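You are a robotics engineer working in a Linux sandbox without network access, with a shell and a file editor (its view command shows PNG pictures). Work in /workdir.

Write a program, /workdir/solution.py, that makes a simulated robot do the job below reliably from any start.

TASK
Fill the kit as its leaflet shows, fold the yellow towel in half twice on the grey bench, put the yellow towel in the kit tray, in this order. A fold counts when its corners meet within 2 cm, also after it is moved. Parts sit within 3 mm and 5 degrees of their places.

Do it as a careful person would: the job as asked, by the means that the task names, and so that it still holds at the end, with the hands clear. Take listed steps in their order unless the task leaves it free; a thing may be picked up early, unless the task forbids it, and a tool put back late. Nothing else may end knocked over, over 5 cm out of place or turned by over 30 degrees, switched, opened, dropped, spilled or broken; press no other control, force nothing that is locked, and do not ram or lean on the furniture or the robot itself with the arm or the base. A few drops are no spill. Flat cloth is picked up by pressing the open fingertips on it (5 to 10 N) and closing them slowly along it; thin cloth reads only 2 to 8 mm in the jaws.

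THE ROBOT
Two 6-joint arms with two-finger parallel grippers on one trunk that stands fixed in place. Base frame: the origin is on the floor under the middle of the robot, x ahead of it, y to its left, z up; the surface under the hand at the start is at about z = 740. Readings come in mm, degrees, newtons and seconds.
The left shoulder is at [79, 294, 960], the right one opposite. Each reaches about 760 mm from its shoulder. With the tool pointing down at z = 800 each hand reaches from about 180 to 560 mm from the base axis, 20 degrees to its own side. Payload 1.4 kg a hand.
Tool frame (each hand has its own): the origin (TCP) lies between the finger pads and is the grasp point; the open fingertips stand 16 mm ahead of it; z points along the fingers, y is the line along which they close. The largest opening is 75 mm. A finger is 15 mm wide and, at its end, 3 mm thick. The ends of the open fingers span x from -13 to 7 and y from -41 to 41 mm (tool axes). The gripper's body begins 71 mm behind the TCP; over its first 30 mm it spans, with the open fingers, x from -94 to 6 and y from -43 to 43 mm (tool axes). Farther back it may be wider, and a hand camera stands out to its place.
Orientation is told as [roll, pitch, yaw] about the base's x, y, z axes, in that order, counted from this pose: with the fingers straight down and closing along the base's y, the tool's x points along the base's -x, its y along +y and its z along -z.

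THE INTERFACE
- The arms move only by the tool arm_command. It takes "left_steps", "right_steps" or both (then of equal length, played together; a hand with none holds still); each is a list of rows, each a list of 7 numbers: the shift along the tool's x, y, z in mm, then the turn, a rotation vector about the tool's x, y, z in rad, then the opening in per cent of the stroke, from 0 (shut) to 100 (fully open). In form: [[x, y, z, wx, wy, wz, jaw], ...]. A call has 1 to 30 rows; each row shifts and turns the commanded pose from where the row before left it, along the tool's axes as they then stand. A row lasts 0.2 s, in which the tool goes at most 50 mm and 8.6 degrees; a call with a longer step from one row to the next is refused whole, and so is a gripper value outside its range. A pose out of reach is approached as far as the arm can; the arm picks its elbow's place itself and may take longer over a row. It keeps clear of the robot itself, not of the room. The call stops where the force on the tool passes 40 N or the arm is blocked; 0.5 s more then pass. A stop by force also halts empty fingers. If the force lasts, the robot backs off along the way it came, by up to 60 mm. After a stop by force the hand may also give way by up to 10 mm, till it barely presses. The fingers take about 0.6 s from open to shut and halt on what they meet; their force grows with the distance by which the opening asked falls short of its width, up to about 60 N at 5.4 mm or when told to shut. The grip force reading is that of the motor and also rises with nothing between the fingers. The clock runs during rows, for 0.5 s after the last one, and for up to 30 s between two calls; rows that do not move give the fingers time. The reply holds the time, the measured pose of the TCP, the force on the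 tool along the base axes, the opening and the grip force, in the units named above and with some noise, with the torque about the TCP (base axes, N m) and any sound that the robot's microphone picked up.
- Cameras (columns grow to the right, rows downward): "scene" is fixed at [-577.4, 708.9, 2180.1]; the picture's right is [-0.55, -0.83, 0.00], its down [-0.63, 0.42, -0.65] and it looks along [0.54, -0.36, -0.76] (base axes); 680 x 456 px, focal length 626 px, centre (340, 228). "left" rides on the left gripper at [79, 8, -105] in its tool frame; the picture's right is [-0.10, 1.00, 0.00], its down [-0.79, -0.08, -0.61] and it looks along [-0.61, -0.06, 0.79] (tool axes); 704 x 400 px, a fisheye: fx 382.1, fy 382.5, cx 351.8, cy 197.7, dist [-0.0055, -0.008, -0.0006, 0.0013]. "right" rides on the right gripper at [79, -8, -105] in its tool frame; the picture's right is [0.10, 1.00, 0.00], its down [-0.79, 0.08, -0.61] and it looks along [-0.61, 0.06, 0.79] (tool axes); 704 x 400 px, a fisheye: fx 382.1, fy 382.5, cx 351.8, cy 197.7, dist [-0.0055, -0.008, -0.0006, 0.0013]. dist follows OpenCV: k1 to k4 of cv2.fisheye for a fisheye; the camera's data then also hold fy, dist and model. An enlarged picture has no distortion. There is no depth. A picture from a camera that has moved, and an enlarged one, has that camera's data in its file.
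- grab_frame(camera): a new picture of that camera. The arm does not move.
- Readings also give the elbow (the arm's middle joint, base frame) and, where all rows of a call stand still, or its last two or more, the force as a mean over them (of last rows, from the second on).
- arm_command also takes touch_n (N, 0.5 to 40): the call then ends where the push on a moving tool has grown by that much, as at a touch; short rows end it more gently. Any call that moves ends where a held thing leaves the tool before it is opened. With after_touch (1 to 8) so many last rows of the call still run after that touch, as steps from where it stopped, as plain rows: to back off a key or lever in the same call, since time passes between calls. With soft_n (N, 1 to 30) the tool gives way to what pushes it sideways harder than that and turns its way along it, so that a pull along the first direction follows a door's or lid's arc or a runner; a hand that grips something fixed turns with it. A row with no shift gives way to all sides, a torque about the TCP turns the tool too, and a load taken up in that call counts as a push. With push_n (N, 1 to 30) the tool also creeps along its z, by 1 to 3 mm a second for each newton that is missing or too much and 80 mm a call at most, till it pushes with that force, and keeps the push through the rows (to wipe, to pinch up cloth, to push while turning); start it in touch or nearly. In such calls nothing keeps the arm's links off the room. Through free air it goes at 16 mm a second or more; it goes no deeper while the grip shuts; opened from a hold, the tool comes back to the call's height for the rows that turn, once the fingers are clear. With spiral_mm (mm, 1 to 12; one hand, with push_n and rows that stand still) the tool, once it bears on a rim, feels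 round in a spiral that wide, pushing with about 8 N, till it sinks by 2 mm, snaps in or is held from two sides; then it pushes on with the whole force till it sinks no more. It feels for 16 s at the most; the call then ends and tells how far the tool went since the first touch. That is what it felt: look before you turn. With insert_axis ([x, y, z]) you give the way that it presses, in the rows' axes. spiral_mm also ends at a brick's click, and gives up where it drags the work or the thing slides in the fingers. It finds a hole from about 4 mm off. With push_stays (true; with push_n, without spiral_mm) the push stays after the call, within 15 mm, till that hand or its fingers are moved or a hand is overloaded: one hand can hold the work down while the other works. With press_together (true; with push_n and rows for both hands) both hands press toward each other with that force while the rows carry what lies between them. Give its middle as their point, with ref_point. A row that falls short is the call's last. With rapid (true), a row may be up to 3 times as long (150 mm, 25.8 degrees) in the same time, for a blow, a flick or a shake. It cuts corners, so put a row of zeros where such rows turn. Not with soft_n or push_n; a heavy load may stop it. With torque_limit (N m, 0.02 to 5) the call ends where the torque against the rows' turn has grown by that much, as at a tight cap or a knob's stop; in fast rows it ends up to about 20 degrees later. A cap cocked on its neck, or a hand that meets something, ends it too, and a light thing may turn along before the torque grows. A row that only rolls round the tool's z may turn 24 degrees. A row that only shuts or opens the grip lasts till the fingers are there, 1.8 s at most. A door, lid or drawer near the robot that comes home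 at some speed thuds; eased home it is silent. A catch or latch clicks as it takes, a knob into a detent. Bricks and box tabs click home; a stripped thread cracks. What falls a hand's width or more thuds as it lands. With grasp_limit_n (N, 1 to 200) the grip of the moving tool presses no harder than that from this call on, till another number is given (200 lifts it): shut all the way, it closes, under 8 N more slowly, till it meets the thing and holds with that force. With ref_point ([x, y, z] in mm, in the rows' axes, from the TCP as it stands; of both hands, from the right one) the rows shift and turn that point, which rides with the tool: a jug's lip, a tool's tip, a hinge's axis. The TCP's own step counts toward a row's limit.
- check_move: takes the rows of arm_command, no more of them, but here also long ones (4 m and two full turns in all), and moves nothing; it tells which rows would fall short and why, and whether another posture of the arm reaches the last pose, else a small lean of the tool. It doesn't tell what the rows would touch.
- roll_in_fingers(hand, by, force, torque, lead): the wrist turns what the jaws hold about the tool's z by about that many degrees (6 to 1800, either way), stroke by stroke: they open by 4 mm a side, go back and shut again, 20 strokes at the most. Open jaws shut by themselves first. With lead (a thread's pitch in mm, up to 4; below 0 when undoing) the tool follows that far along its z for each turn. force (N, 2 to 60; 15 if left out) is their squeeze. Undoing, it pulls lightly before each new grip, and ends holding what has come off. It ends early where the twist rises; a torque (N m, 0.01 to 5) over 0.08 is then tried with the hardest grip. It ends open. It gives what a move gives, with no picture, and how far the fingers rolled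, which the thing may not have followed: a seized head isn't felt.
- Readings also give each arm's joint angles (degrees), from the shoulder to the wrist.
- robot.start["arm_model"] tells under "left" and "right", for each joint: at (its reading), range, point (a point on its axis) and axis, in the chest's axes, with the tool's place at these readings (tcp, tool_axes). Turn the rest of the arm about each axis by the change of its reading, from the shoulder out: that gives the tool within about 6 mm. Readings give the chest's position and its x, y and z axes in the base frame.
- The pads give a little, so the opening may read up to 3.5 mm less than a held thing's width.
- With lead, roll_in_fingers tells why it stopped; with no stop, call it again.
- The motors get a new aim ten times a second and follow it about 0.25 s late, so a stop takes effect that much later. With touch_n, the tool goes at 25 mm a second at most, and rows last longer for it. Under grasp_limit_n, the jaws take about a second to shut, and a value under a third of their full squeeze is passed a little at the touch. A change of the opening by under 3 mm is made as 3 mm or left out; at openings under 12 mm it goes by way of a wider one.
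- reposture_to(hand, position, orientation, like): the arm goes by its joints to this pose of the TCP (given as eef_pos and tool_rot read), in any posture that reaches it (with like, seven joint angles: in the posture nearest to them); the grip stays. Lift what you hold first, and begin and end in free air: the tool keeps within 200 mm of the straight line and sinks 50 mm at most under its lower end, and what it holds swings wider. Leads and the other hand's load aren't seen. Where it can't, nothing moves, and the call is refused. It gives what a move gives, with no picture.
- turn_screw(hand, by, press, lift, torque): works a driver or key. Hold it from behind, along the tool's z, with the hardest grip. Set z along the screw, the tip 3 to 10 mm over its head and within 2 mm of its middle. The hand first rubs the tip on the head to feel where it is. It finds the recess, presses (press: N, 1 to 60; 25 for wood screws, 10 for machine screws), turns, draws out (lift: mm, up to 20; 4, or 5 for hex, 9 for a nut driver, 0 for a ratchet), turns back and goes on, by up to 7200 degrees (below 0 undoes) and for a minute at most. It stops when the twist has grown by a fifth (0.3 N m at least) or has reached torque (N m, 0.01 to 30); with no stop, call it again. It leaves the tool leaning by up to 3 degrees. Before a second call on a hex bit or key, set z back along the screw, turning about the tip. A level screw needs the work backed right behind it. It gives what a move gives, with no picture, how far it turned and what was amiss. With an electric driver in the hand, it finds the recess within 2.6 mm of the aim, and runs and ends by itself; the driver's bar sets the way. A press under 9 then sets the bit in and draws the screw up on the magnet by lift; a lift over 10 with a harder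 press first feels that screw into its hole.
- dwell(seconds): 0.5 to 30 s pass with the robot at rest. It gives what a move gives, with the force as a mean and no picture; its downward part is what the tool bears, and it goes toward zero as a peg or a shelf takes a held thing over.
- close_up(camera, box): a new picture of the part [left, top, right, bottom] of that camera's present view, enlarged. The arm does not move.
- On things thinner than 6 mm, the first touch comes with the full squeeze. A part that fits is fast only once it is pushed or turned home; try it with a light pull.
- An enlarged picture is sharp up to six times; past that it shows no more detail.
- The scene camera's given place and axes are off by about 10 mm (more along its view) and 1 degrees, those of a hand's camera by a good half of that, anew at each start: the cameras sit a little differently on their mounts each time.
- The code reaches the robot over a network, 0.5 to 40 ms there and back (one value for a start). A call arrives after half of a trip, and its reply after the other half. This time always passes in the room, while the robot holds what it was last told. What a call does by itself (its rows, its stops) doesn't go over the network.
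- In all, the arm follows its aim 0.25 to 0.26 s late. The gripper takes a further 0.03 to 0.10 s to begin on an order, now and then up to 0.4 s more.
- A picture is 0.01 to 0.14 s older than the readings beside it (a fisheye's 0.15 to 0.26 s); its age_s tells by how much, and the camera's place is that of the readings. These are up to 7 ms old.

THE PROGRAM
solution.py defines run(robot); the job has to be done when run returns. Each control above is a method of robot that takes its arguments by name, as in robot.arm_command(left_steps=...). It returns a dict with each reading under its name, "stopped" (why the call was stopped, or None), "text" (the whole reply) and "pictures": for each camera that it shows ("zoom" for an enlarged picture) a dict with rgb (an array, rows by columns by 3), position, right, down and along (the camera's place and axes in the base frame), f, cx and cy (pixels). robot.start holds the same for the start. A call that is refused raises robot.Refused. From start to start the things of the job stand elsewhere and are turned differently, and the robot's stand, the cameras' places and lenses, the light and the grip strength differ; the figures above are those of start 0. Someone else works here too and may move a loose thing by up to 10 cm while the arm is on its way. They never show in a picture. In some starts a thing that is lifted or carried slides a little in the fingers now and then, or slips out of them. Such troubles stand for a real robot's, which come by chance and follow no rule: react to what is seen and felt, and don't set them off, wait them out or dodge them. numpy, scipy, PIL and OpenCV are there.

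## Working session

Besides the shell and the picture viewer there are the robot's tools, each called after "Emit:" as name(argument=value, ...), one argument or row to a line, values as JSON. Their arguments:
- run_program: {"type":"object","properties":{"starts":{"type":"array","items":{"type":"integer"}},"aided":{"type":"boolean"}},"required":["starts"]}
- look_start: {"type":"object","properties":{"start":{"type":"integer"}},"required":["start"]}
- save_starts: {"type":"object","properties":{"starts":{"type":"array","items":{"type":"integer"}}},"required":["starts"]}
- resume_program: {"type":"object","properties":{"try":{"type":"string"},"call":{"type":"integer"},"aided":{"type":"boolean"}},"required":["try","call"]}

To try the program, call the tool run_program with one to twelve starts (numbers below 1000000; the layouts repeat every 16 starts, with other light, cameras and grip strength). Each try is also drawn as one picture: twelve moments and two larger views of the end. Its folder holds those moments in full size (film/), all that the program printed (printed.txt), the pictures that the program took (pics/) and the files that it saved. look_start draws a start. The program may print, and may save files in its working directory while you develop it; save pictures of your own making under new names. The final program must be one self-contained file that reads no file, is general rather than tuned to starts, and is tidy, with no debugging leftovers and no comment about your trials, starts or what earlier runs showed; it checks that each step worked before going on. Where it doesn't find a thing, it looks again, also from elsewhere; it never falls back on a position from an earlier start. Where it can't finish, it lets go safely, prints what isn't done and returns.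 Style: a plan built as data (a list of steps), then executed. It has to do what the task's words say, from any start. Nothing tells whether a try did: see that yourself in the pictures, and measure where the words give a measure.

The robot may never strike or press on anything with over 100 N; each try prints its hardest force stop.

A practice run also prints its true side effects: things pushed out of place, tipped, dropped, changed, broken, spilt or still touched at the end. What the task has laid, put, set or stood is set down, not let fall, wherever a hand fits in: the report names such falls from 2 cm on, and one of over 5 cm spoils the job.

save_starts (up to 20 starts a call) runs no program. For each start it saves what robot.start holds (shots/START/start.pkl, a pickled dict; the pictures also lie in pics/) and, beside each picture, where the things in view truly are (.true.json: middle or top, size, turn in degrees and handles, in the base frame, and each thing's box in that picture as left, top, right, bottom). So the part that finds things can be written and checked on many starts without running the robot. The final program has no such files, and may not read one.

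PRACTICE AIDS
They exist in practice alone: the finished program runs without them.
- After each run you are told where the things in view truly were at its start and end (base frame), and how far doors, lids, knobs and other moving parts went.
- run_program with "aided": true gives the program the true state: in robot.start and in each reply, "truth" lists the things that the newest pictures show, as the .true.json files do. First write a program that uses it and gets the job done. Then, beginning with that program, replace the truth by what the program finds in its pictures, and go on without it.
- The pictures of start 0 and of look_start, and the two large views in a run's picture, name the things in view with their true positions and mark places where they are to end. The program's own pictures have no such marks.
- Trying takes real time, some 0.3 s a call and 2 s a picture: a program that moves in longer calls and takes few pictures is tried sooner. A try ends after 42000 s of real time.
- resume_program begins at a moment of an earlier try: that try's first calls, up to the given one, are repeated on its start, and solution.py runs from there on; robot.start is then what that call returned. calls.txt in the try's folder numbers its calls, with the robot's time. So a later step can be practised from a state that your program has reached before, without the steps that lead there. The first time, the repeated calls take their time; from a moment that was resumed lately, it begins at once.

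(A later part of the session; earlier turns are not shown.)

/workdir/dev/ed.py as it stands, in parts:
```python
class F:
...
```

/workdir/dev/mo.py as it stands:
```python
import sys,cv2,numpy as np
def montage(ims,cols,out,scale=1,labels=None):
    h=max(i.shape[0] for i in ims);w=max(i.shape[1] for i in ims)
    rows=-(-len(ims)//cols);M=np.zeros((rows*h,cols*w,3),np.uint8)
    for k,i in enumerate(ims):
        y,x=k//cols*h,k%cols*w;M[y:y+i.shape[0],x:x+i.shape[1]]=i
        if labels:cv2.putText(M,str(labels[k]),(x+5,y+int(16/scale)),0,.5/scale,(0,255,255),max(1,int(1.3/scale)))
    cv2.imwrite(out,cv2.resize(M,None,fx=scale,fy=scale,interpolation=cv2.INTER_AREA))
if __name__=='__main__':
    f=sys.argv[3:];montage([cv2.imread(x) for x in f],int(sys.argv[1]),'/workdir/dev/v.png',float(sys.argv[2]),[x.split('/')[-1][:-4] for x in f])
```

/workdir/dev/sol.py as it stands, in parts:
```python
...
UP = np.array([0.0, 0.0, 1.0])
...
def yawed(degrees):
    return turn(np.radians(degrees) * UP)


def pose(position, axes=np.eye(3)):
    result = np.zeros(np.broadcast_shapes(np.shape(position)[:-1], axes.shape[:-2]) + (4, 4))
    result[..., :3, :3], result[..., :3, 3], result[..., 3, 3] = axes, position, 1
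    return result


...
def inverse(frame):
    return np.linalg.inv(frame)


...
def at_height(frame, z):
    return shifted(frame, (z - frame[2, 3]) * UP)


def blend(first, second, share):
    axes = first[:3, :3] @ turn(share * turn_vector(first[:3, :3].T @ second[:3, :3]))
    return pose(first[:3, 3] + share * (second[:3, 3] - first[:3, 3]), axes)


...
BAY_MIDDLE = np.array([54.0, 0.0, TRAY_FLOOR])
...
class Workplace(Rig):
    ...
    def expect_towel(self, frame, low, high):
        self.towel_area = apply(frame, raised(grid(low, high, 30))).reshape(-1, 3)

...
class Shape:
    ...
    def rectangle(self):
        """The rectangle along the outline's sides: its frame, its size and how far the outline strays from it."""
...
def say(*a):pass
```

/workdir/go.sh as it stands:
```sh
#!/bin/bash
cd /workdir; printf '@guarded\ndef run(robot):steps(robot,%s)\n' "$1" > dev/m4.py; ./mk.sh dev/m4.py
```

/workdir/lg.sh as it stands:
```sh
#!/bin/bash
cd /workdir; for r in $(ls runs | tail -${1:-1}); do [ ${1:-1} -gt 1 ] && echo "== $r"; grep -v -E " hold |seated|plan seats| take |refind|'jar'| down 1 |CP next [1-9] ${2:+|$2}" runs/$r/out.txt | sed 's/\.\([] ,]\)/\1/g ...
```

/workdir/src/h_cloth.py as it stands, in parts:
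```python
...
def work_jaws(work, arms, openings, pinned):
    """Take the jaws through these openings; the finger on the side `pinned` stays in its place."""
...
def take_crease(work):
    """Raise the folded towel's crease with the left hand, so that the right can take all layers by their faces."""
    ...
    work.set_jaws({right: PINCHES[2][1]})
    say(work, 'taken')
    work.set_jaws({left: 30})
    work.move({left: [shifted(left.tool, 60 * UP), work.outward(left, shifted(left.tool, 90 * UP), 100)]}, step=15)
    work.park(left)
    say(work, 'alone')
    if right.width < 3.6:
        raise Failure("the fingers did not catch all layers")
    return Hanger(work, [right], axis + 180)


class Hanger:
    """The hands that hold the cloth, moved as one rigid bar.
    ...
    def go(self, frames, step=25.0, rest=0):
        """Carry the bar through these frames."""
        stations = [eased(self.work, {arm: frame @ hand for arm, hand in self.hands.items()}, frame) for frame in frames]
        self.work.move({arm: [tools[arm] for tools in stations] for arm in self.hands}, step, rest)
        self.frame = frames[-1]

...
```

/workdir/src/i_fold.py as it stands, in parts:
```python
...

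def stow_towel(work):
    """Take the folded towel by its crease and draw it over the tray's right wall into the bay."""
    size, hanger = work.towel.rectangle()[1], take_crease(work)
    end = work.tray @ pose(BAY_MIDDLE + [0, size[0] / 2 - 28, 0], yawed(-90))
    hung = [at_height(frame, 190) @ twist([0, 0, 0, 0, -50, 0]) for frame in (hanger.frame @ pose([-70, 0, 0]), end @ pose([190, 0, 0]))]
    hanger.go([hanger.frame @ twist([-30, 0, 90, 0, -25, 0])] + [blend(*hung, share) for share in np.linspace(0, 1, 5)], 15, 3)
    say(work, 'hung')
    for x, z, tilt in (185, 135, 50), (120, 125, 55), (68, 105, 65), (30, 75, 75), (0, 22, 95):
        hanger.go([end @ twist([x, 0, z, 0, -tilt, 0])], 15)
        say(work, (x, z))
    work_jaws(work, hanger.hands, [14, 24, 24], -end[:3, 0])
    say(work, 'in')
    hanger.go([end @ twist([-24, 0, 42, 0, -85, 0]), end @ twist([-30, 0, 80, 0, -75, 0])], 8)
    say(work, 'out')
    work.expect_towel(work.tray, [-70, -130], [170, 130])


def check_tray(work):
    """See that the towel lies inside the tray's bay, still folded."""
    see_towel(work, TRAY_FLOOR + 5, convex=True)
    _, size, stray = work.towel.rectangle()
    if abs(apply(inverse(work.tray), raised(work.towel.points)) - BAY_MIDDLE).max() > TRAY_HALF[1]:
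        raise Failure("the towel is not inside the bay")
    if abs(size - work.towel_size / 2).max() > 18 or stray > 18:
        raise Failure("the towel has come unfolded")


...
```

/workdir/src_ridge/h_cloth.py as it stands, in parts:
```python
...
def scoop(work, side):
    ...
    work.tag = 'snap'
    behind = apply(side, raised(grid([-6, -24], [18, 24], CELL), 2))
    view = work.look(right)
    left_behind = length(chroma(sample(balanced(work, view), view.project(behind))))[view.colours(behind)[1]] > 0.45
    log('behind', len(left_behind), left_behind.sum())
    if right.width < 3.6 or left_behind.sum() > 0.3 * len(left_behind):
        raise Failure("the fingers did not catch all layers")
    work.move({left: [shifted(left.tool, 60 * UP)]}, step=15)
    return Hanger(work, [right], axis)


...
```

```bash
cd /workdir && cat src/a_base.py
```

```text
"""Fill the printing kit, fold the yellow towel twice and lay it in the kit tray.

Lengths are in mm. Places are given in the bench frame: its origin lies on the bench under the
middle of the tray as first found, x points to the tray's empty bay, y to the left and z up.
"""
import copy
import itertools
import re
from collections import Counter
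from dataclasses import dataclass
from typing import Callable

import cv2
import numpy as np
from scipy import ndimage
from scipy.optimize import least_squares, linear_sum_assignment
from scipy.spatial.transform import Rotation

HANDS = ("left", "right")
BENCH_HEIGHT = 740.0
STROKE = 75.0
FINGERTIP = 16.0
LONGEST_ROW = (49.0, 8.4)
UP = np.array([0.0, 0.0, 1.0])
FINGERS_DOWN = np.diag([-1.0, 1.0, -1.0])


class Failure(Exception):
    """A step that could not be done."""


# ---------------------------------------------------------------- geometry

def turn(vector):
    return Rotation.from_rotvec(vector).as_matrix()


def turn_vector(matrix):
    return Rotation.from_matrix(matrix).as_rotvec()


def yawed(degrees):
    return turn(np.radians(degrees) * UP)


def pose(position, axes=np.eye(3)):
    result = np.zeros(np.broadcast_shapes(np.shape(position)[:-1], axes.shape[:-2]) + (4, 4))
    result[..., :3, :3], result[..., :3, 3], result[..., 3, 3] = axes, position, 1
    return result


def twist(values):
    """The pose made of a shift and a rotation vector in degrees."""
    return pose(values[:3], turn(np.radians(values[3:])))


def inverse(frame):
    return np.linalg.inv(frame)


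def apply(frame, points):
    return np.asarray(points, float) @ frame[:3, :3].T + frame[:3, 3]


def apply_each(frames, points):
    return points @ np.swapaxes(frames[..., :3, :3], -1, -2) + frames[..., None, :3, 3]


def shifted(frame, shift):
    return pose(shift) @ frame


def at_height(frame, z):
    return shifted(frame, (z - frame[2, 3]) * UP)


def blend(first, second, share):
    axes = first[:3, :3] @ turn(share * turn_vector(first[:3, :3].T @ second[:3, :3]))
    return pose(first[:3, 3] + share * (second[:3, 3] - first[:3, 3]), axes)


def gap(first, second):
    """Distance and angle (degrees) between two poses."""
    step = inverse(first) @ second
    return length(step[:3, 3]), np.degrees(length(turn_vector(step[:3, :3])))


def length(vector):
    return np.linalg.norm(vector, axis=-1)


def unit(vector):
    return vector / (length(vector)[..., None] + 1e-12)


def outside(*excesses):
    """Distance from a box, given how far a point lies beyond each pair of its faces."""
    excess = np.stack(np.broadcast_arrays(*excesses), -1)
    return length(np.maximum(excess, 0)) + np.minimum(excess.max(-1), 0)


def left_of(vector):
    return np.stack([-vector[..., 1], vector[..., 0]], -1)


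def heading(vector):
    return np.degrees(np.arctan2(vector[..., 1], vector[..., 0]))


def toward(degrees):
    return np.stack([np.cos(np.radians(degrees)), np.sin(np.radians(degrees))], -1)


def wrapped(degrees, period=360):
    return (degrees + period / 2) % period - period / 2


def raised(xy, z=0.0):
    xy = np.asarray(xy, float)[..., :2]
    return np.concatenate([xy, np.full(xy.shape[:-1] + (1,), z)], -1)


def levelled(frame):
    """The frame as it would stand upright on the bench."""
    return pose(raised(frame[:3, 3]), yawed(heading(frame[:3, 0])))


def grid(low, high, step):
    xs, ys = (np.arange(a, b + step / 2, step) for a, b in zip(low, high))
    return np.stack(np.meshgrid(xs, ys, indexing="ij"), -1)


def hand_axes(yaw, lean=0.0, roll=0.0):
    """Fingers down, closing across `yaw`; they lean toward `yaw` and roll toward its left."""
    angles = np.stack(np.broadcast_arrays(yaw, roll, np.negative(lean)), -1)
    return Rotation.from_euler("ZXY", angles, degrees=True).as_matrix() @ FINGERS_DOWN


# ---------------------------------------------------------------- cameras

def sample(image, pixels):
    pixels = np.asarray(pixels, np.float32)
    rows = pixels.reshape(-1, 1, 2) if pixels.ndim == 2 else pixels
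    values = cv2.remap(image, rows[..., 0], rows[..., 1], cv2.INTER_LINEAR)
    return values[:, 0] if pixels.ndim == 2 else values


def gripper_hulls(opening, back=58):
    """Corner points of both fingers and of their rail, in the tool frame."""
    inner = opening / 2
    finger = np.array([[7, inner, 16], [7, inner + 3, 16], [-13, inner, 16], [-13, inner + 3, 16],
                       [7, inner, -52], [7, inner + 28, -52], [-back, inner, -52], [-back, inner + 28, -52]])
    half = max(inner + 28, 45)
    rail = np.array(list(itertools.product((7, -94), np.linspace(-half, half, 5), (-56, -100))))
    return [finger, finger * [1, -1, 1], rail]


class View:
    """A picture with its lens and its camera's pose."""

    def __init__(self, picture, frame=None):
        axes = np.array([picture["right"], picture["down"], picture["along"]]).T
        self.read_frame = pose(picture["position"], turn(turn_vector(axes)))
        self.frame = self.read_frame if frame is None else frame
        self.rgb = np.asarray(picture["rgb"], np.uint8)
        self.size = np.array(self.rgb.shape[1::-1])
        self.focal = np.array([picture["f"], picture.get("fy", picture["f"])])
        self.centre = np.array([picture["cx"], picture["cy"]]) - 0.5
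        self.fisheye = np.r_[picture["dist"][::-1], 1] if picture.get("model") == "fisheye" else None
        self.clear = np.ones(self.rgb.shape[:2], np.float32)

    @property
    def eye(self):
        return self.frame[:3, 3]

    def pixels(self, local):
        """Pixels of points given in the camera's own axes."""
        if self.fisheye is None:
            return local[..., :2] / np.maximum(local[..., 2:], 1.0) * self.focal + self.centre
        angle = np.arctan2(length(local[..., :2]), local[..., 2])[..., None]
        return unit(local[..., :2]) * angle * np.polyval(self.fisheye, angle ** 2) * self.focal + self.centre

    def project(self, points):
        return self.pixels(apply(inverse(self.frame), points))

    def rays(self, pixels):
        flat = (np.asarray(pixels, float) - self.centre) / self.focal
        radius = length(flat)[..., None]
        angle = np.arctan(radius)
        for _ in range(0 if self.fisheye is None else 6):
            angle = radius / np.polyval(self.fisheye, angle ** 2)
        return np.concatenate([unit(flat) * np.sin(angle), np.cos(angle)], -1) @ self.frame[:3, :3].T

    def onto(self, pixels, z):
        rays = self.rays(pixels)
        return self.eye + rays * (z - self.eye[2]) / np.minimum(rays[..., 2:], -1e-3)

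    def hide(self, points, margin):
        """Mark the outline of these points as hidden."""
        hull = cv2.convexHull(np.clip(self.project(points), -9000, 9000).astype(np.int32))
        cv2.fillConvexPoly(self.clear, hull, 0)
        cv2.polylines(self.clear, [hull], True, 0, max(1, int(2 * margin)))

    def colours(self, points):
        """The colour seen at each point, and whether the point is in plain view."""
        pixels = self.project(points)
        return sample(self.rgb, pixels), sample(self.clear, pixels) > 0.99


# ---------------------------------------------------------------- arms

class Arm:
    """Kinematics of one arm, with the errors of its readings as learnt from its camera.

    Angles are those of the six moving joints in radians, counted from a straight, level arm.
    """

    JOINTS = [0, 1, 3, 4, 5, 6]
    # Expected size of the errors: stand (mm, degrees), joints 2 to 6, camera mount, sag.
    ERROR_SIZE = np.array([60, 60, 4, 0.5, 0.5, 10, 0.5, 0.7, 3, 3, 3, 6, 6, 6, 0.5, 0.5, 0.5,
                           0.4, 0.4, 0.4, 0.3])
    USUAL_SAG = np.array([0.4, -0.2, 0.9, 0.4])
    STIFFNESS = np.array([80, 80, 80, 10, 10, 10]) * 1000.0
    FRICTION = np.radians([0.15, 0.4, 0.35, 0.28, 0.1, 0.2])
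    # Balls (tool frame x, y, z, radius) that the robot keeps off its own body.
    GUARD = np.array([[x, side * y, z, radius] for side in (-1, 1) for x, y, z, radius in (
        (-9, 3, 4, 32), (-80, 27, -65, 27), (-5, 35, -58, 21), (-94, 18, -97, 8),
        (91, 9, -127, 12), (-45, 0, -168, 35))])
    # Radii of the same balls, of the wrist's two motors and of the arm behind them, that the two arms keep apart.
    BALL_RADII = np.array([15, 9, 9, 12, 17, 43] * 2 + [42, 53] + [40] * 4 + [55] * 3)

    def __init__(self, hand, start):
        model = start["arm_model"][hand]
        chest = np.array(start["chest position"])
        points = np.array(model["point"])[self.JOINTS] + chest
        tool = pose(model["tcp"] + chest, turn(turn_vector(np.array(model["tool_axes"]).T)))
        wrist = points[5] + tool[:3, 2] * ((points[4] - points[5]) @ tool[:3, 2])
        self.hand = hand
        self.pivot = raised(points[0], points[1][2])
        self.links = length(np.diff([self.pivot, *points[1:4], wrist], axis=0))
        self.wrist = apply(inverse(tool), wrist)
        mirrored = -np.sign(model["axis"][0][2])
        travel = np.radians(np.array(model["range"]).T - model["at"])[:, self.JOINTS]
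        self.limits = self.inverse_kinematics(tool) + np.sort(travel * [mirrored, 1, 1, 1, mirrored, mirrored], 0)
        self.lens = View(start["pictures"][hand])
        self.jaw = STROKE
        self.note(start)
        self.forget_command()
        self.read_mount = inverse(self.read_tool) @ self.lens.read_frame
        self.rough_stand = pose(-BENCH_HEIGHT * UP)
        self.set_errors(np.zeros(len(self.ERROR_SIZE)))
        self.calibrated = False

    def note(self, reply):
        if self.hand + "_eef_pos" in reply:
            axes = Rotation.from_euler("xyz", reply[self.hand + "_tool_rot"], degrees=True).as_matrix()
            self.read_tool = pose(reply[self.hand + "_eef_pos"], axes @ FINGERS_DOWN)
            self.width = reply[self.hand + "_width"]

    def forget_command(self):
        self.command, self.lead = self.read_tool, np.zeros(6)

    def rows_through(self, tools, openings):
        """Command rows through these poses, one each; every joint is led by as much as friction holds it back."""
        commands, last = [self.command], self.inverse_kinematics(self.command) - self.lead
        for angles in self.allowed(self.angles_for(np.array(tools))):
            self.lead, last = np.clip(self.lead + 4 * (angles - last), -self.FRICTION, self.FRICTION), angles
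            command = self.forward_kinematics(angles + self.lead)
            commands.append(blend(commands[-1], command, 1 / max(1, *np.divide(gap(commands[-1], command), LONGEST_ROW))))
        self.command = commands[-1]
        steps = inverse(commands[:-1]) @ commands[1:]
        jaws = np.broadcast_to(openings, len(tools)) * 100 / STROKE
        rows = np.c_[steps[:, :3, 3], turn_vector(steps[:, :3, :3]), np.clip(jaws, 0, 100)]
        return np.where(abs(rows) < 1e-8, 0, rows)

    def set_errors(self, errors):
        self.errors = errors
        self.stand = self.rough_stand @ pose(self.pivot) @ twist(errors[:6]) @ pose(-self.pivot)
        self.offsets = np.radians(np.r_[0, errors[6:11]])
        self.mount = self.read_mount @ twist(errors[11:17])
        self.sag = np.radians(self.USUAL_SAG + errors[17:])

    def inverse_kinematics(self, tool):
        wrist = tool[..., :3, :3] @ self.wrist + tool[..., :3, 3] - self.pivot
        azimuth = np.arctan2(wrist[..., 1], wrist[..., 0])
        axes = turn(-azimuth[..., None] * UP) @ tool[..., :3, :3] @ FINGERS_DOWN
        pitch = np.arctan2(axes[..., 0, 2], axes[..., 2, 2]) + np.pi / 2
        offset, upper, fore, hand = self.links
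        out = length(wrist[..., :2]) - offset - hand * np.cos(pitch)
        down = -wrist[..., 2] - hand * np.sin(pitch)
        elbow = np.arccos(np.clip((out ** 2 + down ** 2 - upper ** 2 - fore ** 2) / (2 * upper * fore), -1, 1))
        shoulder = np.arctan2(down, out) - np.arctan2(fore * np.sin(elbow), upper + fore * np.cos(elbow))
        return np.stack([-azimuth, shoulder, elbow, pitch - shoulder - elbow,
                         -np.arcsin(np.clip(axes[..., 1, 2], -1, 1)),
                         np.arctan2(axes[..., 1, 0], axes[..., 1, 1])], -1)

    def forward_kinematics(self, angles):
        slopes = np.cumsum(angles[..., 1:4], -1)
        out, down = self.links[0] + np.cos(slopes) @ self.links[1:], np.sin(slopes) @ self.links[1:]
        wrist = np.stack([out * np.cos(angles[..., 0]), -out * np.sin(angles[..., 0]), -down], -1)
        hand = Rotation.from_euler("YXZ", np.concatenate([slopes[..., 2:] - np.pi / 2, angles[..., 4:]], -1))
        axes = turn(-angles[..., :1] * UP) @ hand.as_matrix() @ FINGERS_DOWN
        return pose(self.pivot + wrist - axes @ self.wrist, axes)

    def deviation(self, angles):
        """True joint angles less the read ones."""
        levers = np.cos(np.cumsum(angles[..., 1:4], -1))
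        side, pitch = angles[..., 4], angles[..., 1:4].sum(-1)
        loads = np.stack([levers @ [1, 0.7, 0.3] - 1, levers[..., 1:] @ [1, 0.4] - 1,
                          levers[..., 2] * (0.4 + 0.6 * np.cos(side)), -np.sin(side) * np.sin(pitch)], -1)
        result = np.zeros_like(angles) + self.offsets
        result[..., 1:5] += self.sag * loads
        return result

    def true_pose(self, read_tool):
        angles = self.inverse_kinematics(read_tool)
        return self.stand @ self.forward_kinematics(angles + self.deviation(angles))

    def angles_for(self, tool):
        """The joint readings at which the tool truly has this pose."""
        angles = self.inverse_kinematics(inverse(self.stand) @ tool)
        return angles - self.deviation(angles - self.deviation(angles))

    def allowed(self, angles):
        """The nearest angles that keep off the joints' ends and off a stretched elbow."""
        return np.clip(angles, self.limits[0] + np.radians([1, 1, 22, 1, 1, 1]), self.limits[1] - np.radians(1))

    def slack(self, tool):
        """Degrees left to the nearest joint limit or to a stretched elbow; negative out of reach."""
        angles = self.angles_for(np.asarray(tool))
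        room = np.minimum(angles - self.limits[0], self.limits[1] - angles).min(-1)
        return np.degrees(np.minimum(room, angles[..., 2] - np.radians(16)))

    def body_room(self, tool):
        """Distance of the hand from the robot's own platform, shoulders and mast."""
        x, y, z = np.moveaxis(apply_each(inverse(self.stand) @ tool, self.GUARD[:, :3]), -1, 0)
        platform = outside(x - 158, abs(y) - 432, abs(z - 828) - 33)
        shoulders = outside(np.hypot(x - 60, abs(y) - 300) - 55, abs(z - 920) - 60)
        return (np.min([platform, shoulders, np.hypot(x, y) - 60], 0) - self.GUARD[:, 3]).min(-1)

    def balls(self, tools):
        """The middles of the balls that cover the hand and the arm, for each tool pose."""
        angles = self.angles_for(tools)
        slopes = np.cumsum(angles[:, 1:4], -1)
        slopes = np.c_[slopes, slopes[:, 2] - np.pi / 2]
        stations = np.subtract.outer([4, 2.15, 1.8, 1.6, 1.4, 1.2, 1, 0.75, 0.5], np.arange(4))
        links = (np.r_[self.links[1:], 64] * np.clip(stations, 0, 1)).T
        out, down = self.links[0] + np.cos(slopes) @ links, np.sin(slopes) @ links
        forearm = np.stack([out * np.cos(angles[:, :1]), -out * np.sin(angles[:, :1]), -down], -1)
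        return np.concatenate([apply_each(tools, self.GUARD[:, :3]), apply(self.stand, self.pivot + forearm)], 1)

    def preloaded(self, tool, force):
        """The pose to aim at so that the fingertips, held at `tool`, exert this force."""
        angles = self.angles_for(tool)
        tips = self.true_pose(self.forward_kinematics(angles + 1e-4 * np.eye(7, 6))) @ [0, 0, FINGERTIP, 1]
        torques = (tips[:6, :3] - tips[6, :3]) @ force / 1e-4
        return self.true_pose(self.forward_kinematics(angles + torques / self.STIFFNESS))

    @property
    def tool(self):
        return self.true_pose(self.read_tool)

    @property
    def aim(self):
        """Where the tool was last sent."""
        return self.true_pose(self.forward_kinematics(self.inverse_kinematics(self.command) - self.lead))

    @property
    def shoulder(self):
        return apply(self.stand, self.pivot)

    def bearing(self, point):
        return heading(np.asarray(point)[..., :2] - self.shoulder[:2])

    def outline(self, opening):
        """Points on the outside of the hand and its camera, in the tool frame."""
        camera = self.mount[:3, 3] + np.array(list(itertools.product((-18, 22), (-20, 20), (-24, 8))))
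        wrist = self.wrist + np.array(list(itertools.product((-55, 55), (-55, 55), (0,))))
        return np.vstack(gripper_hulls(opening) + [camera, wrist])

    def joint_path(self, tools):
        """Poses a row apart that lead through these poses with the joints turning evenly."""
        corners = self.allowed(self.angles_for(np.array(tools)))
        angles = np.vstack([np.linspace(*ends, 200) for ends in zip(corners, corners[1:])])
        fine = self.true_pose(self.forward_kinematics(angles))
        steps = inverse(fine[:-1]) @ fine[1:]
        effort = np.cumsum(np.maximum(length(steps[:, :3, 3]) / 38, length(turn_vector(steps[:, :3, :3])) / 0.11))
        return fine[1:][np.searchsorted(effort, np.linspace(0, effort[-1], int(effort[-1]) + 2)[1:])]

    def calibrate(self, sightings):
        """Fit the errors to pairs of read and true camera poses; returns each pair's misfit."""
        read, true = (np.array(frames) for frames in zip(*sightings))
        if len(sightings) == 1:
            self.rough_stand = levelled(true[0]) @ inverse(levelled(read[0])) @ pose(-BENCH_HEIGHT * UP)
        ahead = pose([0, 0, 220])

        def misfits(errors):
            self.set_errors(errors)
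            off = inverse(true @ ahead) @ self.true_pose(read @ inverse(self.read_mount)) @ self.mount @ ahead
            return np.c_[off[:, :3, 3] / 0.5, np.degrees(turn_vector(off[:, :3, :3])) / 0.15]

        def residuals(errors):
            return np.r_[misfits(errors).ravel(), errors / self.ERROR_SIZE]

        best = least_squares(residuals, self.errors, x_scale=self.ERROR_SIZE, method="lm", ftol=1e-4)
        return np.sqrt(np.mean(misfits(best.x) ** 2, 1))


def arms_apart(first, second):
    """The room between two arms, each given with its tool poses, for every pair of poses."""
    ones, others = (arm.balls(tools) for arm, tools in (first, second))
    distances = length(ones[:, None, :, None] - others[:, None])
    return (distances - np.add.outer(Arm.BALL_RADII, Arm.BALL_RADII)).min((2, 3))


class Rig:
    """Moves the arms and takes pictures, all in the bench frame."""

    def __init__(self, robot):
        self.robot = robot
        self.left, self.right = self.arms = [Arm(hand, robot.start) for hand in HANDS]

    def other(self, arm):
        return self.right if arm is self.left else self.left

    def call(self, control, **arguments):
        reply = getattr(self.robot, control)(**arguments)
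        for arm in self.arms:
            arm.note(reply)
        return reply

    def play(self, rows, **options):
        """Send rows for one or both arms; returns why they were stopped, if they were."""
        steps = {arm.hand + "_steps": values.tolist() for arm, values in rows.items()}
        reply = self.call("arm_command", **steps, **options)
        for arm, values in rows.items():
            arm.jaw = values[-1, 6] * STROKE / 100
            if reply["stopped"] or f"{arm.hand} hand out of reach" in reply["text"]:
                arm.forget_command()
        return reply["stopped"]

    def follow(self, paths, openings=None, **options):
        """Take each arm through its poses, a row each; cloth that brushes off the fingers does not end the move."""
        done, count = 0, max(map(len, paths.values()))
        jaws = {arm: np.broadcast_to(arm.jaw if openings is None else openings, count) for arm in paths}
        while done < count:
            part = slice(done, done + 30)
            stopped = self.play({arm: arm.rows_through(paths[arm][part], jaws[arm][part]) for arm in paths}, **options)
            loss = re.search(r"row (\d+).*left the tool", stopped or "")
            if stopped and not loss:
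                return
            done += max(int(loss[1]) - 1, 1) if loss else 30

    def move(self, paths, step=39.0, rest=0, **options):
        """Take each arm in straight lines through its poses, the arms keeping time."""
        corners = {arm: [arm.aim, *path] for arm, path in paths.items()}
        fine = {arm: [] for arm in paths}
        for k in range(max(map(len, paths.values()))):
            spans = np.array([gap(*path[k:k + 2]) for path in corners.values()])
            count = max(1, int(np.ceil((spans / [step, 6.5]).max())))
            for arm, path in corners.items():
                fine[arm] += [blend(*path[k:k + 2], (i + 1) / count) for i in range(count)]
        self.follow({arm: path + path[-1:] * rest for arm, path in fine.items()}, **options)

    def settle(self, goals, tolerance=1.5, tries=3):
        """Make up for what friction leaves undone."""
        for _ in range(tries):
            misses = {arm: (goal - arm.tool)[:3, 3] for arm, goal in goals.items()}
            SETTLE.append(round(float(max(map(length, misses.values()))), 1))
            if max(map(length, misses.values())) <= tolerance:
                return
            self.move({arm: [shifted(arm.aim, 0.7 * miss)] for arm, miss in misses.items()}, step=3, rest=1)

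    def set_jaws(self, openings, **options):
        self.play({arm: np.array([[0] * 6 + [100 * openings[arm] / STROKE]] * 2) for arm in openings}, **options)

    def bear_down(self, arms, newtons):
        """Press on what the hands touch with this force."""
        self.move({arm: [arm.preloaded(arm.tool, -newtons * UP)] for arm in arms}, step=6, rest=1)

    def look(self, arm, at=None):
        """A picture from the hand's camera, enlarged round the points `at` if given."""
        if at is None:
            picture = self.call("grab_frame", camera=arm.hand)["pictures"][arm.hand]
        else:
            pixels = arm.lens.pixels(apply(inverse(arm.tool @ arm.mount), at))
            low = np.clip(pixels.min(0), 0, arm.lens.size - 40)
            high = np.clip(pixels.max(0), low + 40, arm.lens.size)
            box = [int(value) for value in (*low, *high)]
            picture = self.call("close_up", camera=arm.hand, box=box)["pictures"]["zoom"]
        view = View(picture)
        view.frame = arm.tool @ arm.mount @ inverse(arm.read_tool @ arm.read_mount) @ view.read_frame
        for hull in gripper_hulls(arm.width):
            view.hide(apply(arm.tool, hull), view.focal[0] * (0.02 if arm.calibrated else 0.06))
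        return view
```

View /workdir/dev/v1.png

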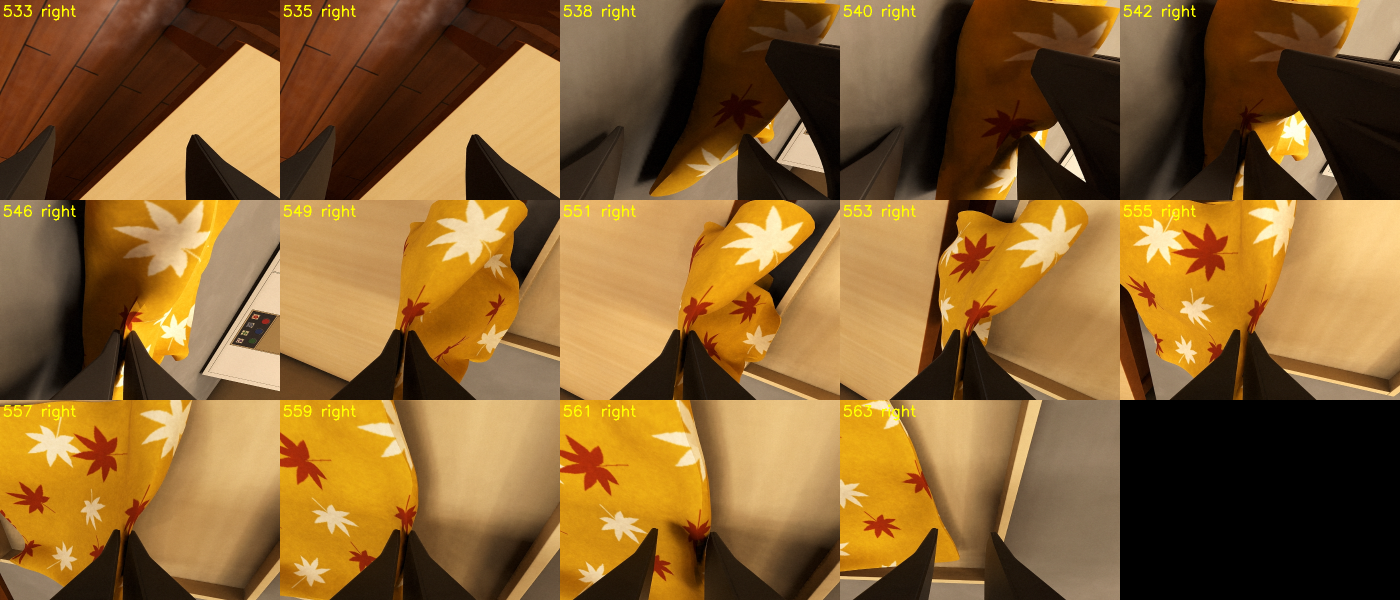

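```bash
cd /workdir && ./lg.sh 1 && ls runs/088_start7 && sed -n 1,209p src/c_cell.py
```

```text
526: crease 29.74 ['left', -70, 0, 'right', -70, 0]
532: pinned 4.2, 3 63.8, 199 [[-15, -3, 3]]
532: shut 4.2, 3 63.8, 199 [22,164,1] [[9,-7,4],[3,-8,7],[-6,-11,18]] SPREAD 22
534: raised 3.8, 41 63.8, 199 [27,164,1] [[7,-7,6],[0,-8,7],[-6,-11,18]] SPREAD 22
537: before 3.8, 41 55.9, 29 [27,164,1] [[7,-7,6],[0,-8,7],[-6,-11,18]] SPREAD 22
539: under 3.8, 41 55.6, 22 [27,164,1] [[7,-7,4],[0,-8,5],[-6,-10,18]] SPREAD 21
541: taken 4.0, 41 4.2, 30 [28,164,1] [[6,-7,4],[0,-8,6],[-6,-10,18]] SPREAD 21
545: alone 29.8, 204 4.2, 30 [28,164,1] [[6,-7,4],[0,-8,7],[-6,-10,18]] SPREAD 21
548: hung 29.8, 204 4.0, 182 [49,-450,9] [[8,-4,2],[-16,9,7],[0,-27,10]] SPREAD 40
550: 185, 135 29.8, 204 4.0, 132 [66,-462,-31] [[-23,-15,5],[-30,15,26],[-15,31,38]] SPREAD 57
552: 120, 125 29.8, 204 4.0, 122 [53,-470,-15] [[-24,-3,9],[-11,16,12],[-4,41,16]] SPREAD 49
554: 68, 105 29.8, 204 4.0, 101 [44,-448,-2] [[5,26,3],[-13,14,10],[-23,-4,15]] SPREAD 43
556: 30, 75 29.8, 204 4.0, 74 [11,-400,6] [[-3,-8,21],[21,-10,23],[15,-12,27]] SPREAD 33
558: 0, 22 29.8, 204 4.0, 23 [11,-399,6] [[0,-8,14],[22,-8,17],[16,-10,22]] SPREAD 29
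560: in 29.8, 204 24.1, 20 [11,-400,6] [[0,-7,14],[22,-7,17],[16,-9,23]] SPREAD 29
562: out 29.8, 204 24.1, 80 [11,-400,6] [[0,-7,13],[22,-7,17],[16,-9,23]] SPREAD 29
564: CP next 16 stow_towel t 1325.3 166
566: shape 0.27 [76 -315] 15 [173 164] 7 [174 163 169 159] ['93/8', '93/3', '89/5', '100/4'] [11,-400,6] [[0,-7,13],[22,-7,17],[16,-9,23]] SPREAD 29
566: FAIL check the towel in the tray the towel is not inside the bay
567: CP next 10 check_tray t 1331.5 171
567: real time 171
calls.txt
cp564.pkl
cp567.pkl
film
film.png
out.txt
pics
printed.txt
solution.py
views.pkl


# ---------------------------------------------------------------- the workplace

BENCH = np.array([[-200.0, -440.0], [420.0, 800.0]])
LEAFLET_LEAN, LEAFLET_HEIGHT = 30.0, 275.0


class Workplace(Rig):
    """The robot together with what it knows of the bench."""

    def __init__(self, robot):
        super().__init__(robot)
        self.tray = np.eye(4)
        self.leaflet = None
        self.orders = []
        self.parts = {}
        self.filled = set()
        self.towel = None
        self.towel_size = None
        self.towel_area = raised(grid([-170, 170], [150, 550], 30)).reshape(-1, 3)
        self.random = np.random.default_rng(0)

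    @property
    def taken(self):
        return [order.place for order in self.filled]

    def expect_towel(self, frame, low, high):
        self.towel_area = apply(frame, raised(grid(low, high, 30))).reshape(-1, 3)

    def leaflet_room(self, points):
        """Distance of points from the leaflet; till it is found, from all the space behind the tray."""
        if self.leaflet is None:
            return TRAY_HALF[0] + 0.25 * points[..., 2] - points[..., 0]
        foot, half_width = self.leaflet
        x, y, z = np.moveaxis(apply(inverse(foot), points), -1, 0)
        lean = np.radians(LEAFLET_LEAN)
        return outside(z * np.sin(lean) - x * np.cos(lean), abs(y) - half_width, z - LEAFLET_HEIGHT)

    def tray_room(self, points):
        x, y, z = np.moveaxis(apply(inverse(self.tray), points), -1, 0)
        beyond = outside(abs(x) - TRAY_HALF[0], abs(y) - TRAY_HALF[1])
        walls = np.minimum(abs(beyond + TRAY_WALL / 2), abs(x - FOAM_END - TRAY_WALL / 2)) - TRAY_WALL / 2
        return np.min([outside(beyond, z - TRAY_FLOOR), outside(beyond, x - FOAM_END, z - FOAM_TOP),
                       outside(np.maximum(beyond, walls), z - TRAY_RIM)], 0)

    def drawn_in(self, arm, bearing, z=200.0):
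        return pose(raised(arm.shoulder[:2] + 300 * toward(bearing), z), hand_axes(bearing))

    def route(self, arm, goal, floor):
        """A way to the pose through free air above `floor`, with the hand drawn in if need be."""
        first, last = (at_height(tool, max(tool[2, 3], floor)) for tool in (arm.tool, goal))
        bearings = [arm.bearing(tool[:3, 3]) for tool in (first, last)]
        near, far = (self.drawn_in(arm, bearing, floor + 20) for bearing in bearings)
        high = [self.drawn_in(arm, bearing) for bearing in bearings]
        routes, other = [], self.other(arm)
        for detour in ([], [near], [far], high[:1], high[1:], high):
            path = arm.joint_path([first, *detour, last])
            path[:, 2, 3] = np.maximum(path[:, 2, 3], floor)
            room = np.min([self.leaflet_room(apply_each(path, arm.outline(arm.width))).min(1) - 45,
                           arm.body_room(path) - 5, arms_apart((arm, path), (other, other.tool[None]))[:, 0] - 25], 0)
            routes.append((np.maximum(-room, 0).max() + 4 * len(routes), [first, *path, goal]))
        return min(routes, key=lambda route: route[0])[1]

    def swing(self, arm, goal, floor=110.0):
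        """Go to a pose through free air; returns whether the hand got there."""
        for extra in (0, 0, 50):
            self.move({arm: self.route(arm, goal, floor + extra)}, rest=2)
            if gap(arm.tool, goal)[0] < 14:
                return True
            log('RESYNC', gap(arm.tool, goal))
            arm.forget_command()
        return False

    def reach(self, arm, goal, floor=110.0):
        if not self.swing(arm, goal, floor):
            raise Failure(f"the {arm.hand} hand did not get where it was sent")

    def outward(self, arm, tool, distance):
        """The pose shifted to the arm's own side."""
        return shifted(tool, distance * unit(arm.shoulder - self.other(arm).shoulder))

    def parking(self, arm):
        return self.drawn_in(arm, heading(arm.stand[:3, 0]) + (65 if arm is self.left else -65), 220)

    def is_parked(self, arm):
        return gap(arm.tool, self.parking(arm))[0] < 40

    def park(self, arm):
        """Fold the arm away to its own side."""
        if not self.is_parked(arm):
            self.reach(arm, self.parking(arm))

    def lookouts(self, arm, count=30000):
        """A random choice of tool poses in free air from which the camera can look round."""
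        bearing = np.radians(self.random.uniform(-110, 110, count))
        reach, z = self.random.uniform(170, 620, count), self.random.uniform(110, 400, count)
        places = np.c_[arm.pivot[:2] + reach[:, None] * toward(np.degrees(bearing)), BENCH_HEIGHT + z]
        wrists = self.random.uniform([-65, -45, -110], [20, 45, 110], (count, 3))
        axes = turn(bearing[:, None] * UP) @ Rotation.from_euler("YXZ", wrists, degrees=True).as_matrix()
        tools = arm.stand @ pose(places, axes @ FINGERS_DOWN)
        tools = tools[arm.slack(tools) > 5]
        points = apply_each(tools, arm.outline(arm.width))
        free = (points[..., 2] > 90) & (self.leaflet_room(points) > 45)
        return tools[free.all(1) & (arm.body_room(tools) > 35)]

    @staticmethod
    def in_sight(arm, tools, points, border=12):
        """For each tool pose, which of the points its camera would have in plain view."""
        lens = arm.lens
        lens.frame, lens.clear = arm.mount, np.ones_like(lens.clear)
        for hull in gripper_hulls(arm.width):
            lens.hide(hull, border + 8)
        pixels = lens.pixels(apply_each(inverse(tools @ arm.mount), points))
        inside = ((pixels > border) & (pixels < lens.size - border)).all(-1)
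        columns, rows = np.moveaxis(np.clip(pixels, 0, lens.size - 1).astype(int), -1, 0)
        return inside & (lens.clear[rows, columns] > 0)

    def face(self, arm, points, border=20, within=400, normal=UP, steepness=0.7):
        """Take the camera to where it sees most of the points well; returns which it sees."""
        tools = self.lookouts(arm)
        sight = (tools @ arm.mount)[:, None, :3, 3] - points
        squareness = unit(sight) @ normal
        seen = self.in_sight(arm, tools, points, border) & (length(sight) < within) & (squareness > steepness)
        effort = length(arm.angles_for(tools) - arm.angles_for(arm.tool))
        best = np.argmax((seen * (1 + squareness)).mean(1) - 0.02 * effort)
        if seen[best].any():
            self.swing(arm, tools[best])
        return seen[best]

    def survey(self, arm, points, most, **wishes):
        """Pictures that between them show the points."""
        for _ in range(most):
            seen = self.face(arm, points, **wishes)
            if seen.any():
                yield self.look(arm)
            if seen.all() or not seen.any():
                return
            points = points[~seen]


def find_tray(work):
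    """Look round for the tray, and found the bench frame on it."""
    work.set_jaws({arm: 0 for arm in work.arms})
    work.park(work.left)
    arm = work.right
    for reach, bearing in itertools.product((260, 350), (30, -10, 55, -45)):
        place = raised(arm.shoulder[:2] + reach * toward(bearing), 230)
        work.move({arm: arm.joint_path([arm.tool, pose(place, hand_axes(bearing - 25))])}, rest=2)
        view = work.look(arm)
        tray = search_tray(view)
        if tray is not None:
            arm.calibrate([(view.read_frame, inverse(tray) @ view.frame)])
            work.left.rough_stand = arm.rough_stand
            work.left.set_errors(work.left.errors)
            return
    raise Failure("the kit tray is nowhere to be seen")


def foam_marks(work):
    return apply(work.tray, raised(grid([-160, -108], [-52, 108], 27), FOAM_TOP)).reshape(-1, 3)


def calibrate_arm(work, hand, wanted=10):
    """Learn the arm's errors by looking at the tray from many postures."""
    arm, other = work.arms if hand == "left" else work.arms[::-1]
    work.park(other)
    marks = foam_marks(work)
    sightings, visited = [], [arm.angles_for(arm.tool)]
    for _ in range(3 * wanted):
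        tools = work.lookouts(arm)
        sight = (tools @ arm.mount)[:, :3, 3] - marks.mean(0)
        tools = tools[(length(sight) < 400) & (unit(sight)[:, 2] > 0.7)]
        tools = tools[np.argsort(-work.in_sight(arm, tools, marks, 20).mean(1), kind="stable")[:60]]
        angles = arm.angles_for(tools)
        novelty = length((angles[:, None] - visited) * [2, 1, 1, 1, 1.5, 0.7]).min(1)
        visited.append(angles[np.argmax(novelty)])
        work.swing(arm, tools[np.argmax(novelty)])
        view = work.look(arm)
        tray = track_tray(view, work.tray, (14, 9, 6, 4, 3, 2, 2)) if sightings else None
        tray = search_tray(view) if tray is None else tray
        if tray is None:
            log('cal lost')
            continue
        sightings.append((view.read_frame, work.tray @ inverse(tray) @ view.frame))
        misfit = arm.calibrate(sightings)
        if misfit.max() > 4:
            log('cal pop', hand, len(sightings), misfit.round(1))
            sightings.pop(int(np.argmax(misfit)))
            arm.calibrate(sightings)
        if len(sightings) == wanted:
            log('cal', hand, misfit.round(1))
            arm.calibrated = True
            return
    raise Failure(f"the {hand} arm could not be calibrated on the tray")


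def refind_tray(work, arm):
    """Look where the tray stands now."""
    for shift in ([0, 0, 0], [0, -90, 0], [0, 90, 0], [90, 0, 0]):
        work.face(arm, foam_marks(work) + shift, border=50, within=450)
        view = work.look(arm)
        tray = track_tray(view, work.tray, (12, 8, 5, 3, 2, 2), work.taken)
        tray = search_tray(view, work.taken) if tray is None else tray
        if tray is not None:
            log('refind', tray[:3, 3], heading(tray[:3, 0]))
            work.tray = levelled(tray)
            return
    raise Failure("the kit tray was lost from sight")
```

```bash
cd /workdir && cat dev/ed.py && grep -n "TRAY_RIM\b.*=\|BAY_MIDDLE =\|TRAY_HALF =\|def drawn_back" -A1 src/*.py | head -20; cat dev/vn.py dev/vs.py; cd dev && python3 - <<'E'
from ed import F
f=F('i')
import re
s=open('../src/i_fold.py').read()
a=s.index('def stow_towel');b=s.index('def check_tray')
s=s[:a]+'''def stow_towel(work):
    """Take the folded towel by its crease, turn it toward the tray and draw it over the wall into the bay."""
    size, hanger = work.towel.rectangle()[1], take_crease(work)
    middle = pose([size[0] / 2 - 35, 0, 0])
    end = work.tray @ pose(BAY_MIDDLE, yawed(90)) @ inverse(middle)
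    turning = at_height(hanger.frame, 36) @ middle, end @ pose([250, 0, 32]) @ middle
    hanger.go([blend(*turning, share) @ inverse(middle) for share in np.linspace(0, 1, 6)], 10)
    say(work, 'turned')
    for x, z in (205, 90), (130, 90), (60, 60), (0, 26):
        hanger.go([end @ pose([x, 0, z])], 12)
        say(work, (x, z))
    work_jaws(work, hanger.hands, [14, 20, 20], -UP)
    say(work, 'in')
    hanger.go([end @ pose([-42, 0, 42]), end @ pose([-70, 0, 80])], 8)
    say(work, 'out')
    work.expect_towel(work.tray, [-70, -130], [170, 130])


'''+s[b:]
open('../src/i_fold.py','w').write(s)
s=open('../src/h_cloth.py').read()
s=s.replace("return Hanger(work, [right], axis + 180)","return Hanger(work, [right], axis)")
open('../src/h_cloth.py','w').write(s)
E
cd .. && ./go.sh 'fails=1,last=17,snaps={15:"right"}'
```

```text
class F:
    def __init__(s,n):
        import glob;s.p=glob.glob(f'/workdir/src/{n}_*.py')[0] if len(n)==1 else '/workdir/'+n;s.t=open(s.p).read()
    def sub(s,a,b,new):
        i=s.t.index(a);j=s.t.index(b,i+1) if b else len(s.t);s.t=s.t[:i]+new+s.t[j:];return s.w()
    def rep(s,a,b):
        assert a in s.t,a;s.t=s.t.replace(a,b);return s.w()
    def w(s):open(s.p,'w').write(s.t);return s
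src/b_tray.py:5:TRAY_HALF = np.array([166.0, 114.0])
src/b_tray.py:6:TRAY_RIM, TRAY_FLOOR, TRAY_WALL = 26.0, 5.0, 6.0
src/b_tray.py-7-FOAM_TOP, FOAM_END = 17.0, -58.0
--
src/b_tray.py:9:BAY_MIDDLE = np.array([54.0, 0.0, TRAY_FLOOR])
src/b_tray.py-10-PART_HEIGHT = 40.0
--
src/f_kit.py:118:def drawn_back(tool, share=1.0):
src/f_kit.py-119-    """The pose from which the hand goes in for this grip."""
from sol import *
from mo import montage
import sys,os,re
r=sorted(os.listdir('../runs'))[-1]
S=[v for v in views(r) if v['tag'] in(sys.argv[3:] or ('snap','end'))]
montage([cv2.resize(v['view'].rgb[:,:,::-1],(560,400)) for v in S],min(len(S),int(sys.argv[1])),'v1.png',float(sys.argv[2]),[f"{v['n']} {v['hand']}" for v in S])
from sol import *
from mo import montage
import sys,os,re
R=sorted(os.listdir('../runs'));a=sys.argv[1];ims=[];lab=[]
for r in (R[-int(a):] if a.isdigit() else [x for x in R if re.search(a,x)]):
  G=[]
  for v in views(r):
    if v['tag']!='towel':continue
    G.append(v)
    if 'shape' not in v:continue
    P=v['shape'];c=(P.max(0)+P.min(0))/2;h=max(np.ptp(P,axis=0).max()/2+25,110);k=2*h/400
    cells=raised(c+h-k*np.stack(np.mgrid[:400,:400],-1));im=np.zeros((400,400,3),np.uint8)
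    for g in G[::-1]:
      col,seen=g['view'].colours(cells);im[seen]=col[seen][:,::-1]
    px=lambda p:tuple(((c+h-p[:2])/k)[::-1].round().astype(int).tolist())
    for p in P[::2]:cv2.circle(im,px(p),0,(255,0,0),-1)
    if 'yellow towel' in v['truth']:
      T=v['T0']
      for i,p in enumerate(apply(T,v['truth']['yellow towel']['own_corners'])):cv2.circle(im,px(p),4,(255,0,255),1);cv2.putText(im,str(i),px(p),0,.5,(0,0,0),1)
    ims.append(im);lab.append(f"{r[:3]} {v['n']} x{len(G)} {c.round()}");G=[]
s=eval('slice(%s)'%sys.argv[4]) if len(sys.argv)>4 else slice(None)
montage(ims[s],min(len(ims[s]),int(sys.argv[2])),'v.png',float(sys.argv[3]),lab[s])
```

Emit:
resume_program(
  try="085_start7",
  call=526,
  aided=true,
)

```text
start 7: the program ran to its end; ended at 1325 s after 38 calls; force stops 0; side effects: none; picture: runs/089_start7/film.png
truly, at the start (base frame, mm): red plum stamp middle [451.0, -370.0, 760.0], turned 154.0 degrees; blue wave stamp middle [568.0, -199.0, 760.0], turned -55.0 degrees; green pine stamp middle [654.0, -255.0, 760.0], turned 27.0 degrees; purple iris stamp middle [410.0, -156.0, 760.0], turned -72.0 degrees; red ink jar middle [733.0, -232.0, 760.0], turned -146.0 degrees; blue ink jar middle [547.0, -281.0, 760.0], turned 126.0 degrees; green ink jar middle [435.0, -262.0, 760.0], turned 105.0 degrees; yellow towel middle [435.0, 380.0, 759.0], its own corners [[459.0, 392.0, 741.0], [424.0, 289.0, 741.0], [448.0, 324.0, 782.0], [360.0, 477.0, 741.0]], 24% lying open; grey bench top [635.0, 180.0, 740.0], turned 90.0 degrees; kit tray top [549.0, -5.0, 745.0], turned 90.0 degrees; kit tray middle [495.0, -5.0, 753.0], turned -90.0 degrees
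truly, at the end (base frame, mm): red plum stamp middle [363.0, -226.0, 765.0], turned -90.0 degrees; blue wave stamp middle [362.0, -278.0, 765.0], turned -90.0 degrees; green pine stamp middle [362.0, -330.0, 765.0], turned -90.0 degrees; purple iris stamp middle [361.0, -383.0, 765.0], turned -90.0 degrees; red ink jar middle [414.0, -241.0, 765.0], turned -147.0 degrees; blue ink jar middle [413.0, -304.0, 765.0], turned 170.0 degrees; green ink jar middle [412.0, -369.0, 765.0], turned 29.0 degrees; yellow towel middle [552.0, -286.0, 752.0], its own corners [[483.0, -202.0, 746.0], [486.0, -206.0, 764.0], [488.0, -205.0, 752.0], [490.0, -203.0, 751.0]], 25% lying open; grey bench top [635.0, 180.0, 740.0], turned 90.0 degrees; kit tray top [552.0, -305.0, 745.0], turned 90.0 degrees; kit tray middle [498.0, -305.0, 753.0], turned -90.0 degrees
```

```bash
cd /workdir && ./lg.sh 1 && cd dev && python3 vn.py 5 0.4 end
```

```text
526: crease 29.74 ['left', -70, 0, 'right', -70, 0]
532: pinned 3.8, 4 63.8, 199 [[-16, -3, 4]]
532: shut 3.8, 4 63.8, 199 [23,165,1] [[8,-7,4],[1,-8,6],[-9,-11,18]] SPREAD 23
534: raised 3.6, 42 63.8, 199 [26,165,1] [[5,-7,5],[-1,-9,7],[-8,-11,18]] SPREAD 23
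537: before 3.6, 41 55.9, 29 [26,165,1] [[5,-7,5],[-1,-9,7],[-8,-11,18]] SPREAD 23
539: under 3.6, 42 55.6, 23 [27,165,1] [[5,-7,4],[-1,-8,6],[-8,-10,18]] SPREAD 22
541: taken 3.6, 42 4.4, 28 [29,166,1] [[4,-8,4],[-2,-8,6],[-8,-10,18]] SPREAD 22
545: alone 29.4, 205 4.4, 28 [29,165,1] [[5,-7,4],[-2,-7,7],[-9,-9,18]] SPREAD 22
547: turned 29.4, 205 4.2, 28 [-25,46,1] [[8,1,4],[6,-5,7],[5,-11,18]] SPREAD 22
549: 205, 90 29.4, 205 4.2, 88 [-17,-34,1] [[9,1,3],[7,-4,7],[4,-7,12]] SPREAD 14
551: 130, 90 29.4, 205 4.2, 88 [-8,-104,1] [[8,1,3],[6,-4,6],[2,-6,12]] SPREAD 14
553: 60, 60 29.4, 205 4.2, 56 [-24,-156,11] [[8,2,5],[7,1,15],[5,1,27]] SPREAD 27
555: 0, 26 29.4, 205 4.4, 25 [-12,-197,6] [[6,-3,6],[7,-1,6],[3,-5,18]] SPREAD 19
557: in 29.4, 205 19.5, 26 [-12,-197,6] [[7,-1,5],[5,-3,6],[3,-4,18]] SPREAD 19
559: out 29.4, 205 19.5, 79 [-12,-197,6] [[7,-1,5],[5,-3,6],[3,-4,18]] SPREAD 19
561: CP next 16 stow_towel t 1319.0 155
563: shape 0.25 [60 -285] -8 [174 155] 12 [176 157 165 140] ['100/4', '88/8', '97/5', '93/7'] [-12,-197,6] [[7,-1,5],[5,-3,6],[3,-4,18]] SPREAD 19
564: CP next 17 check_tray t 1325.5 160
564: real time 160
```

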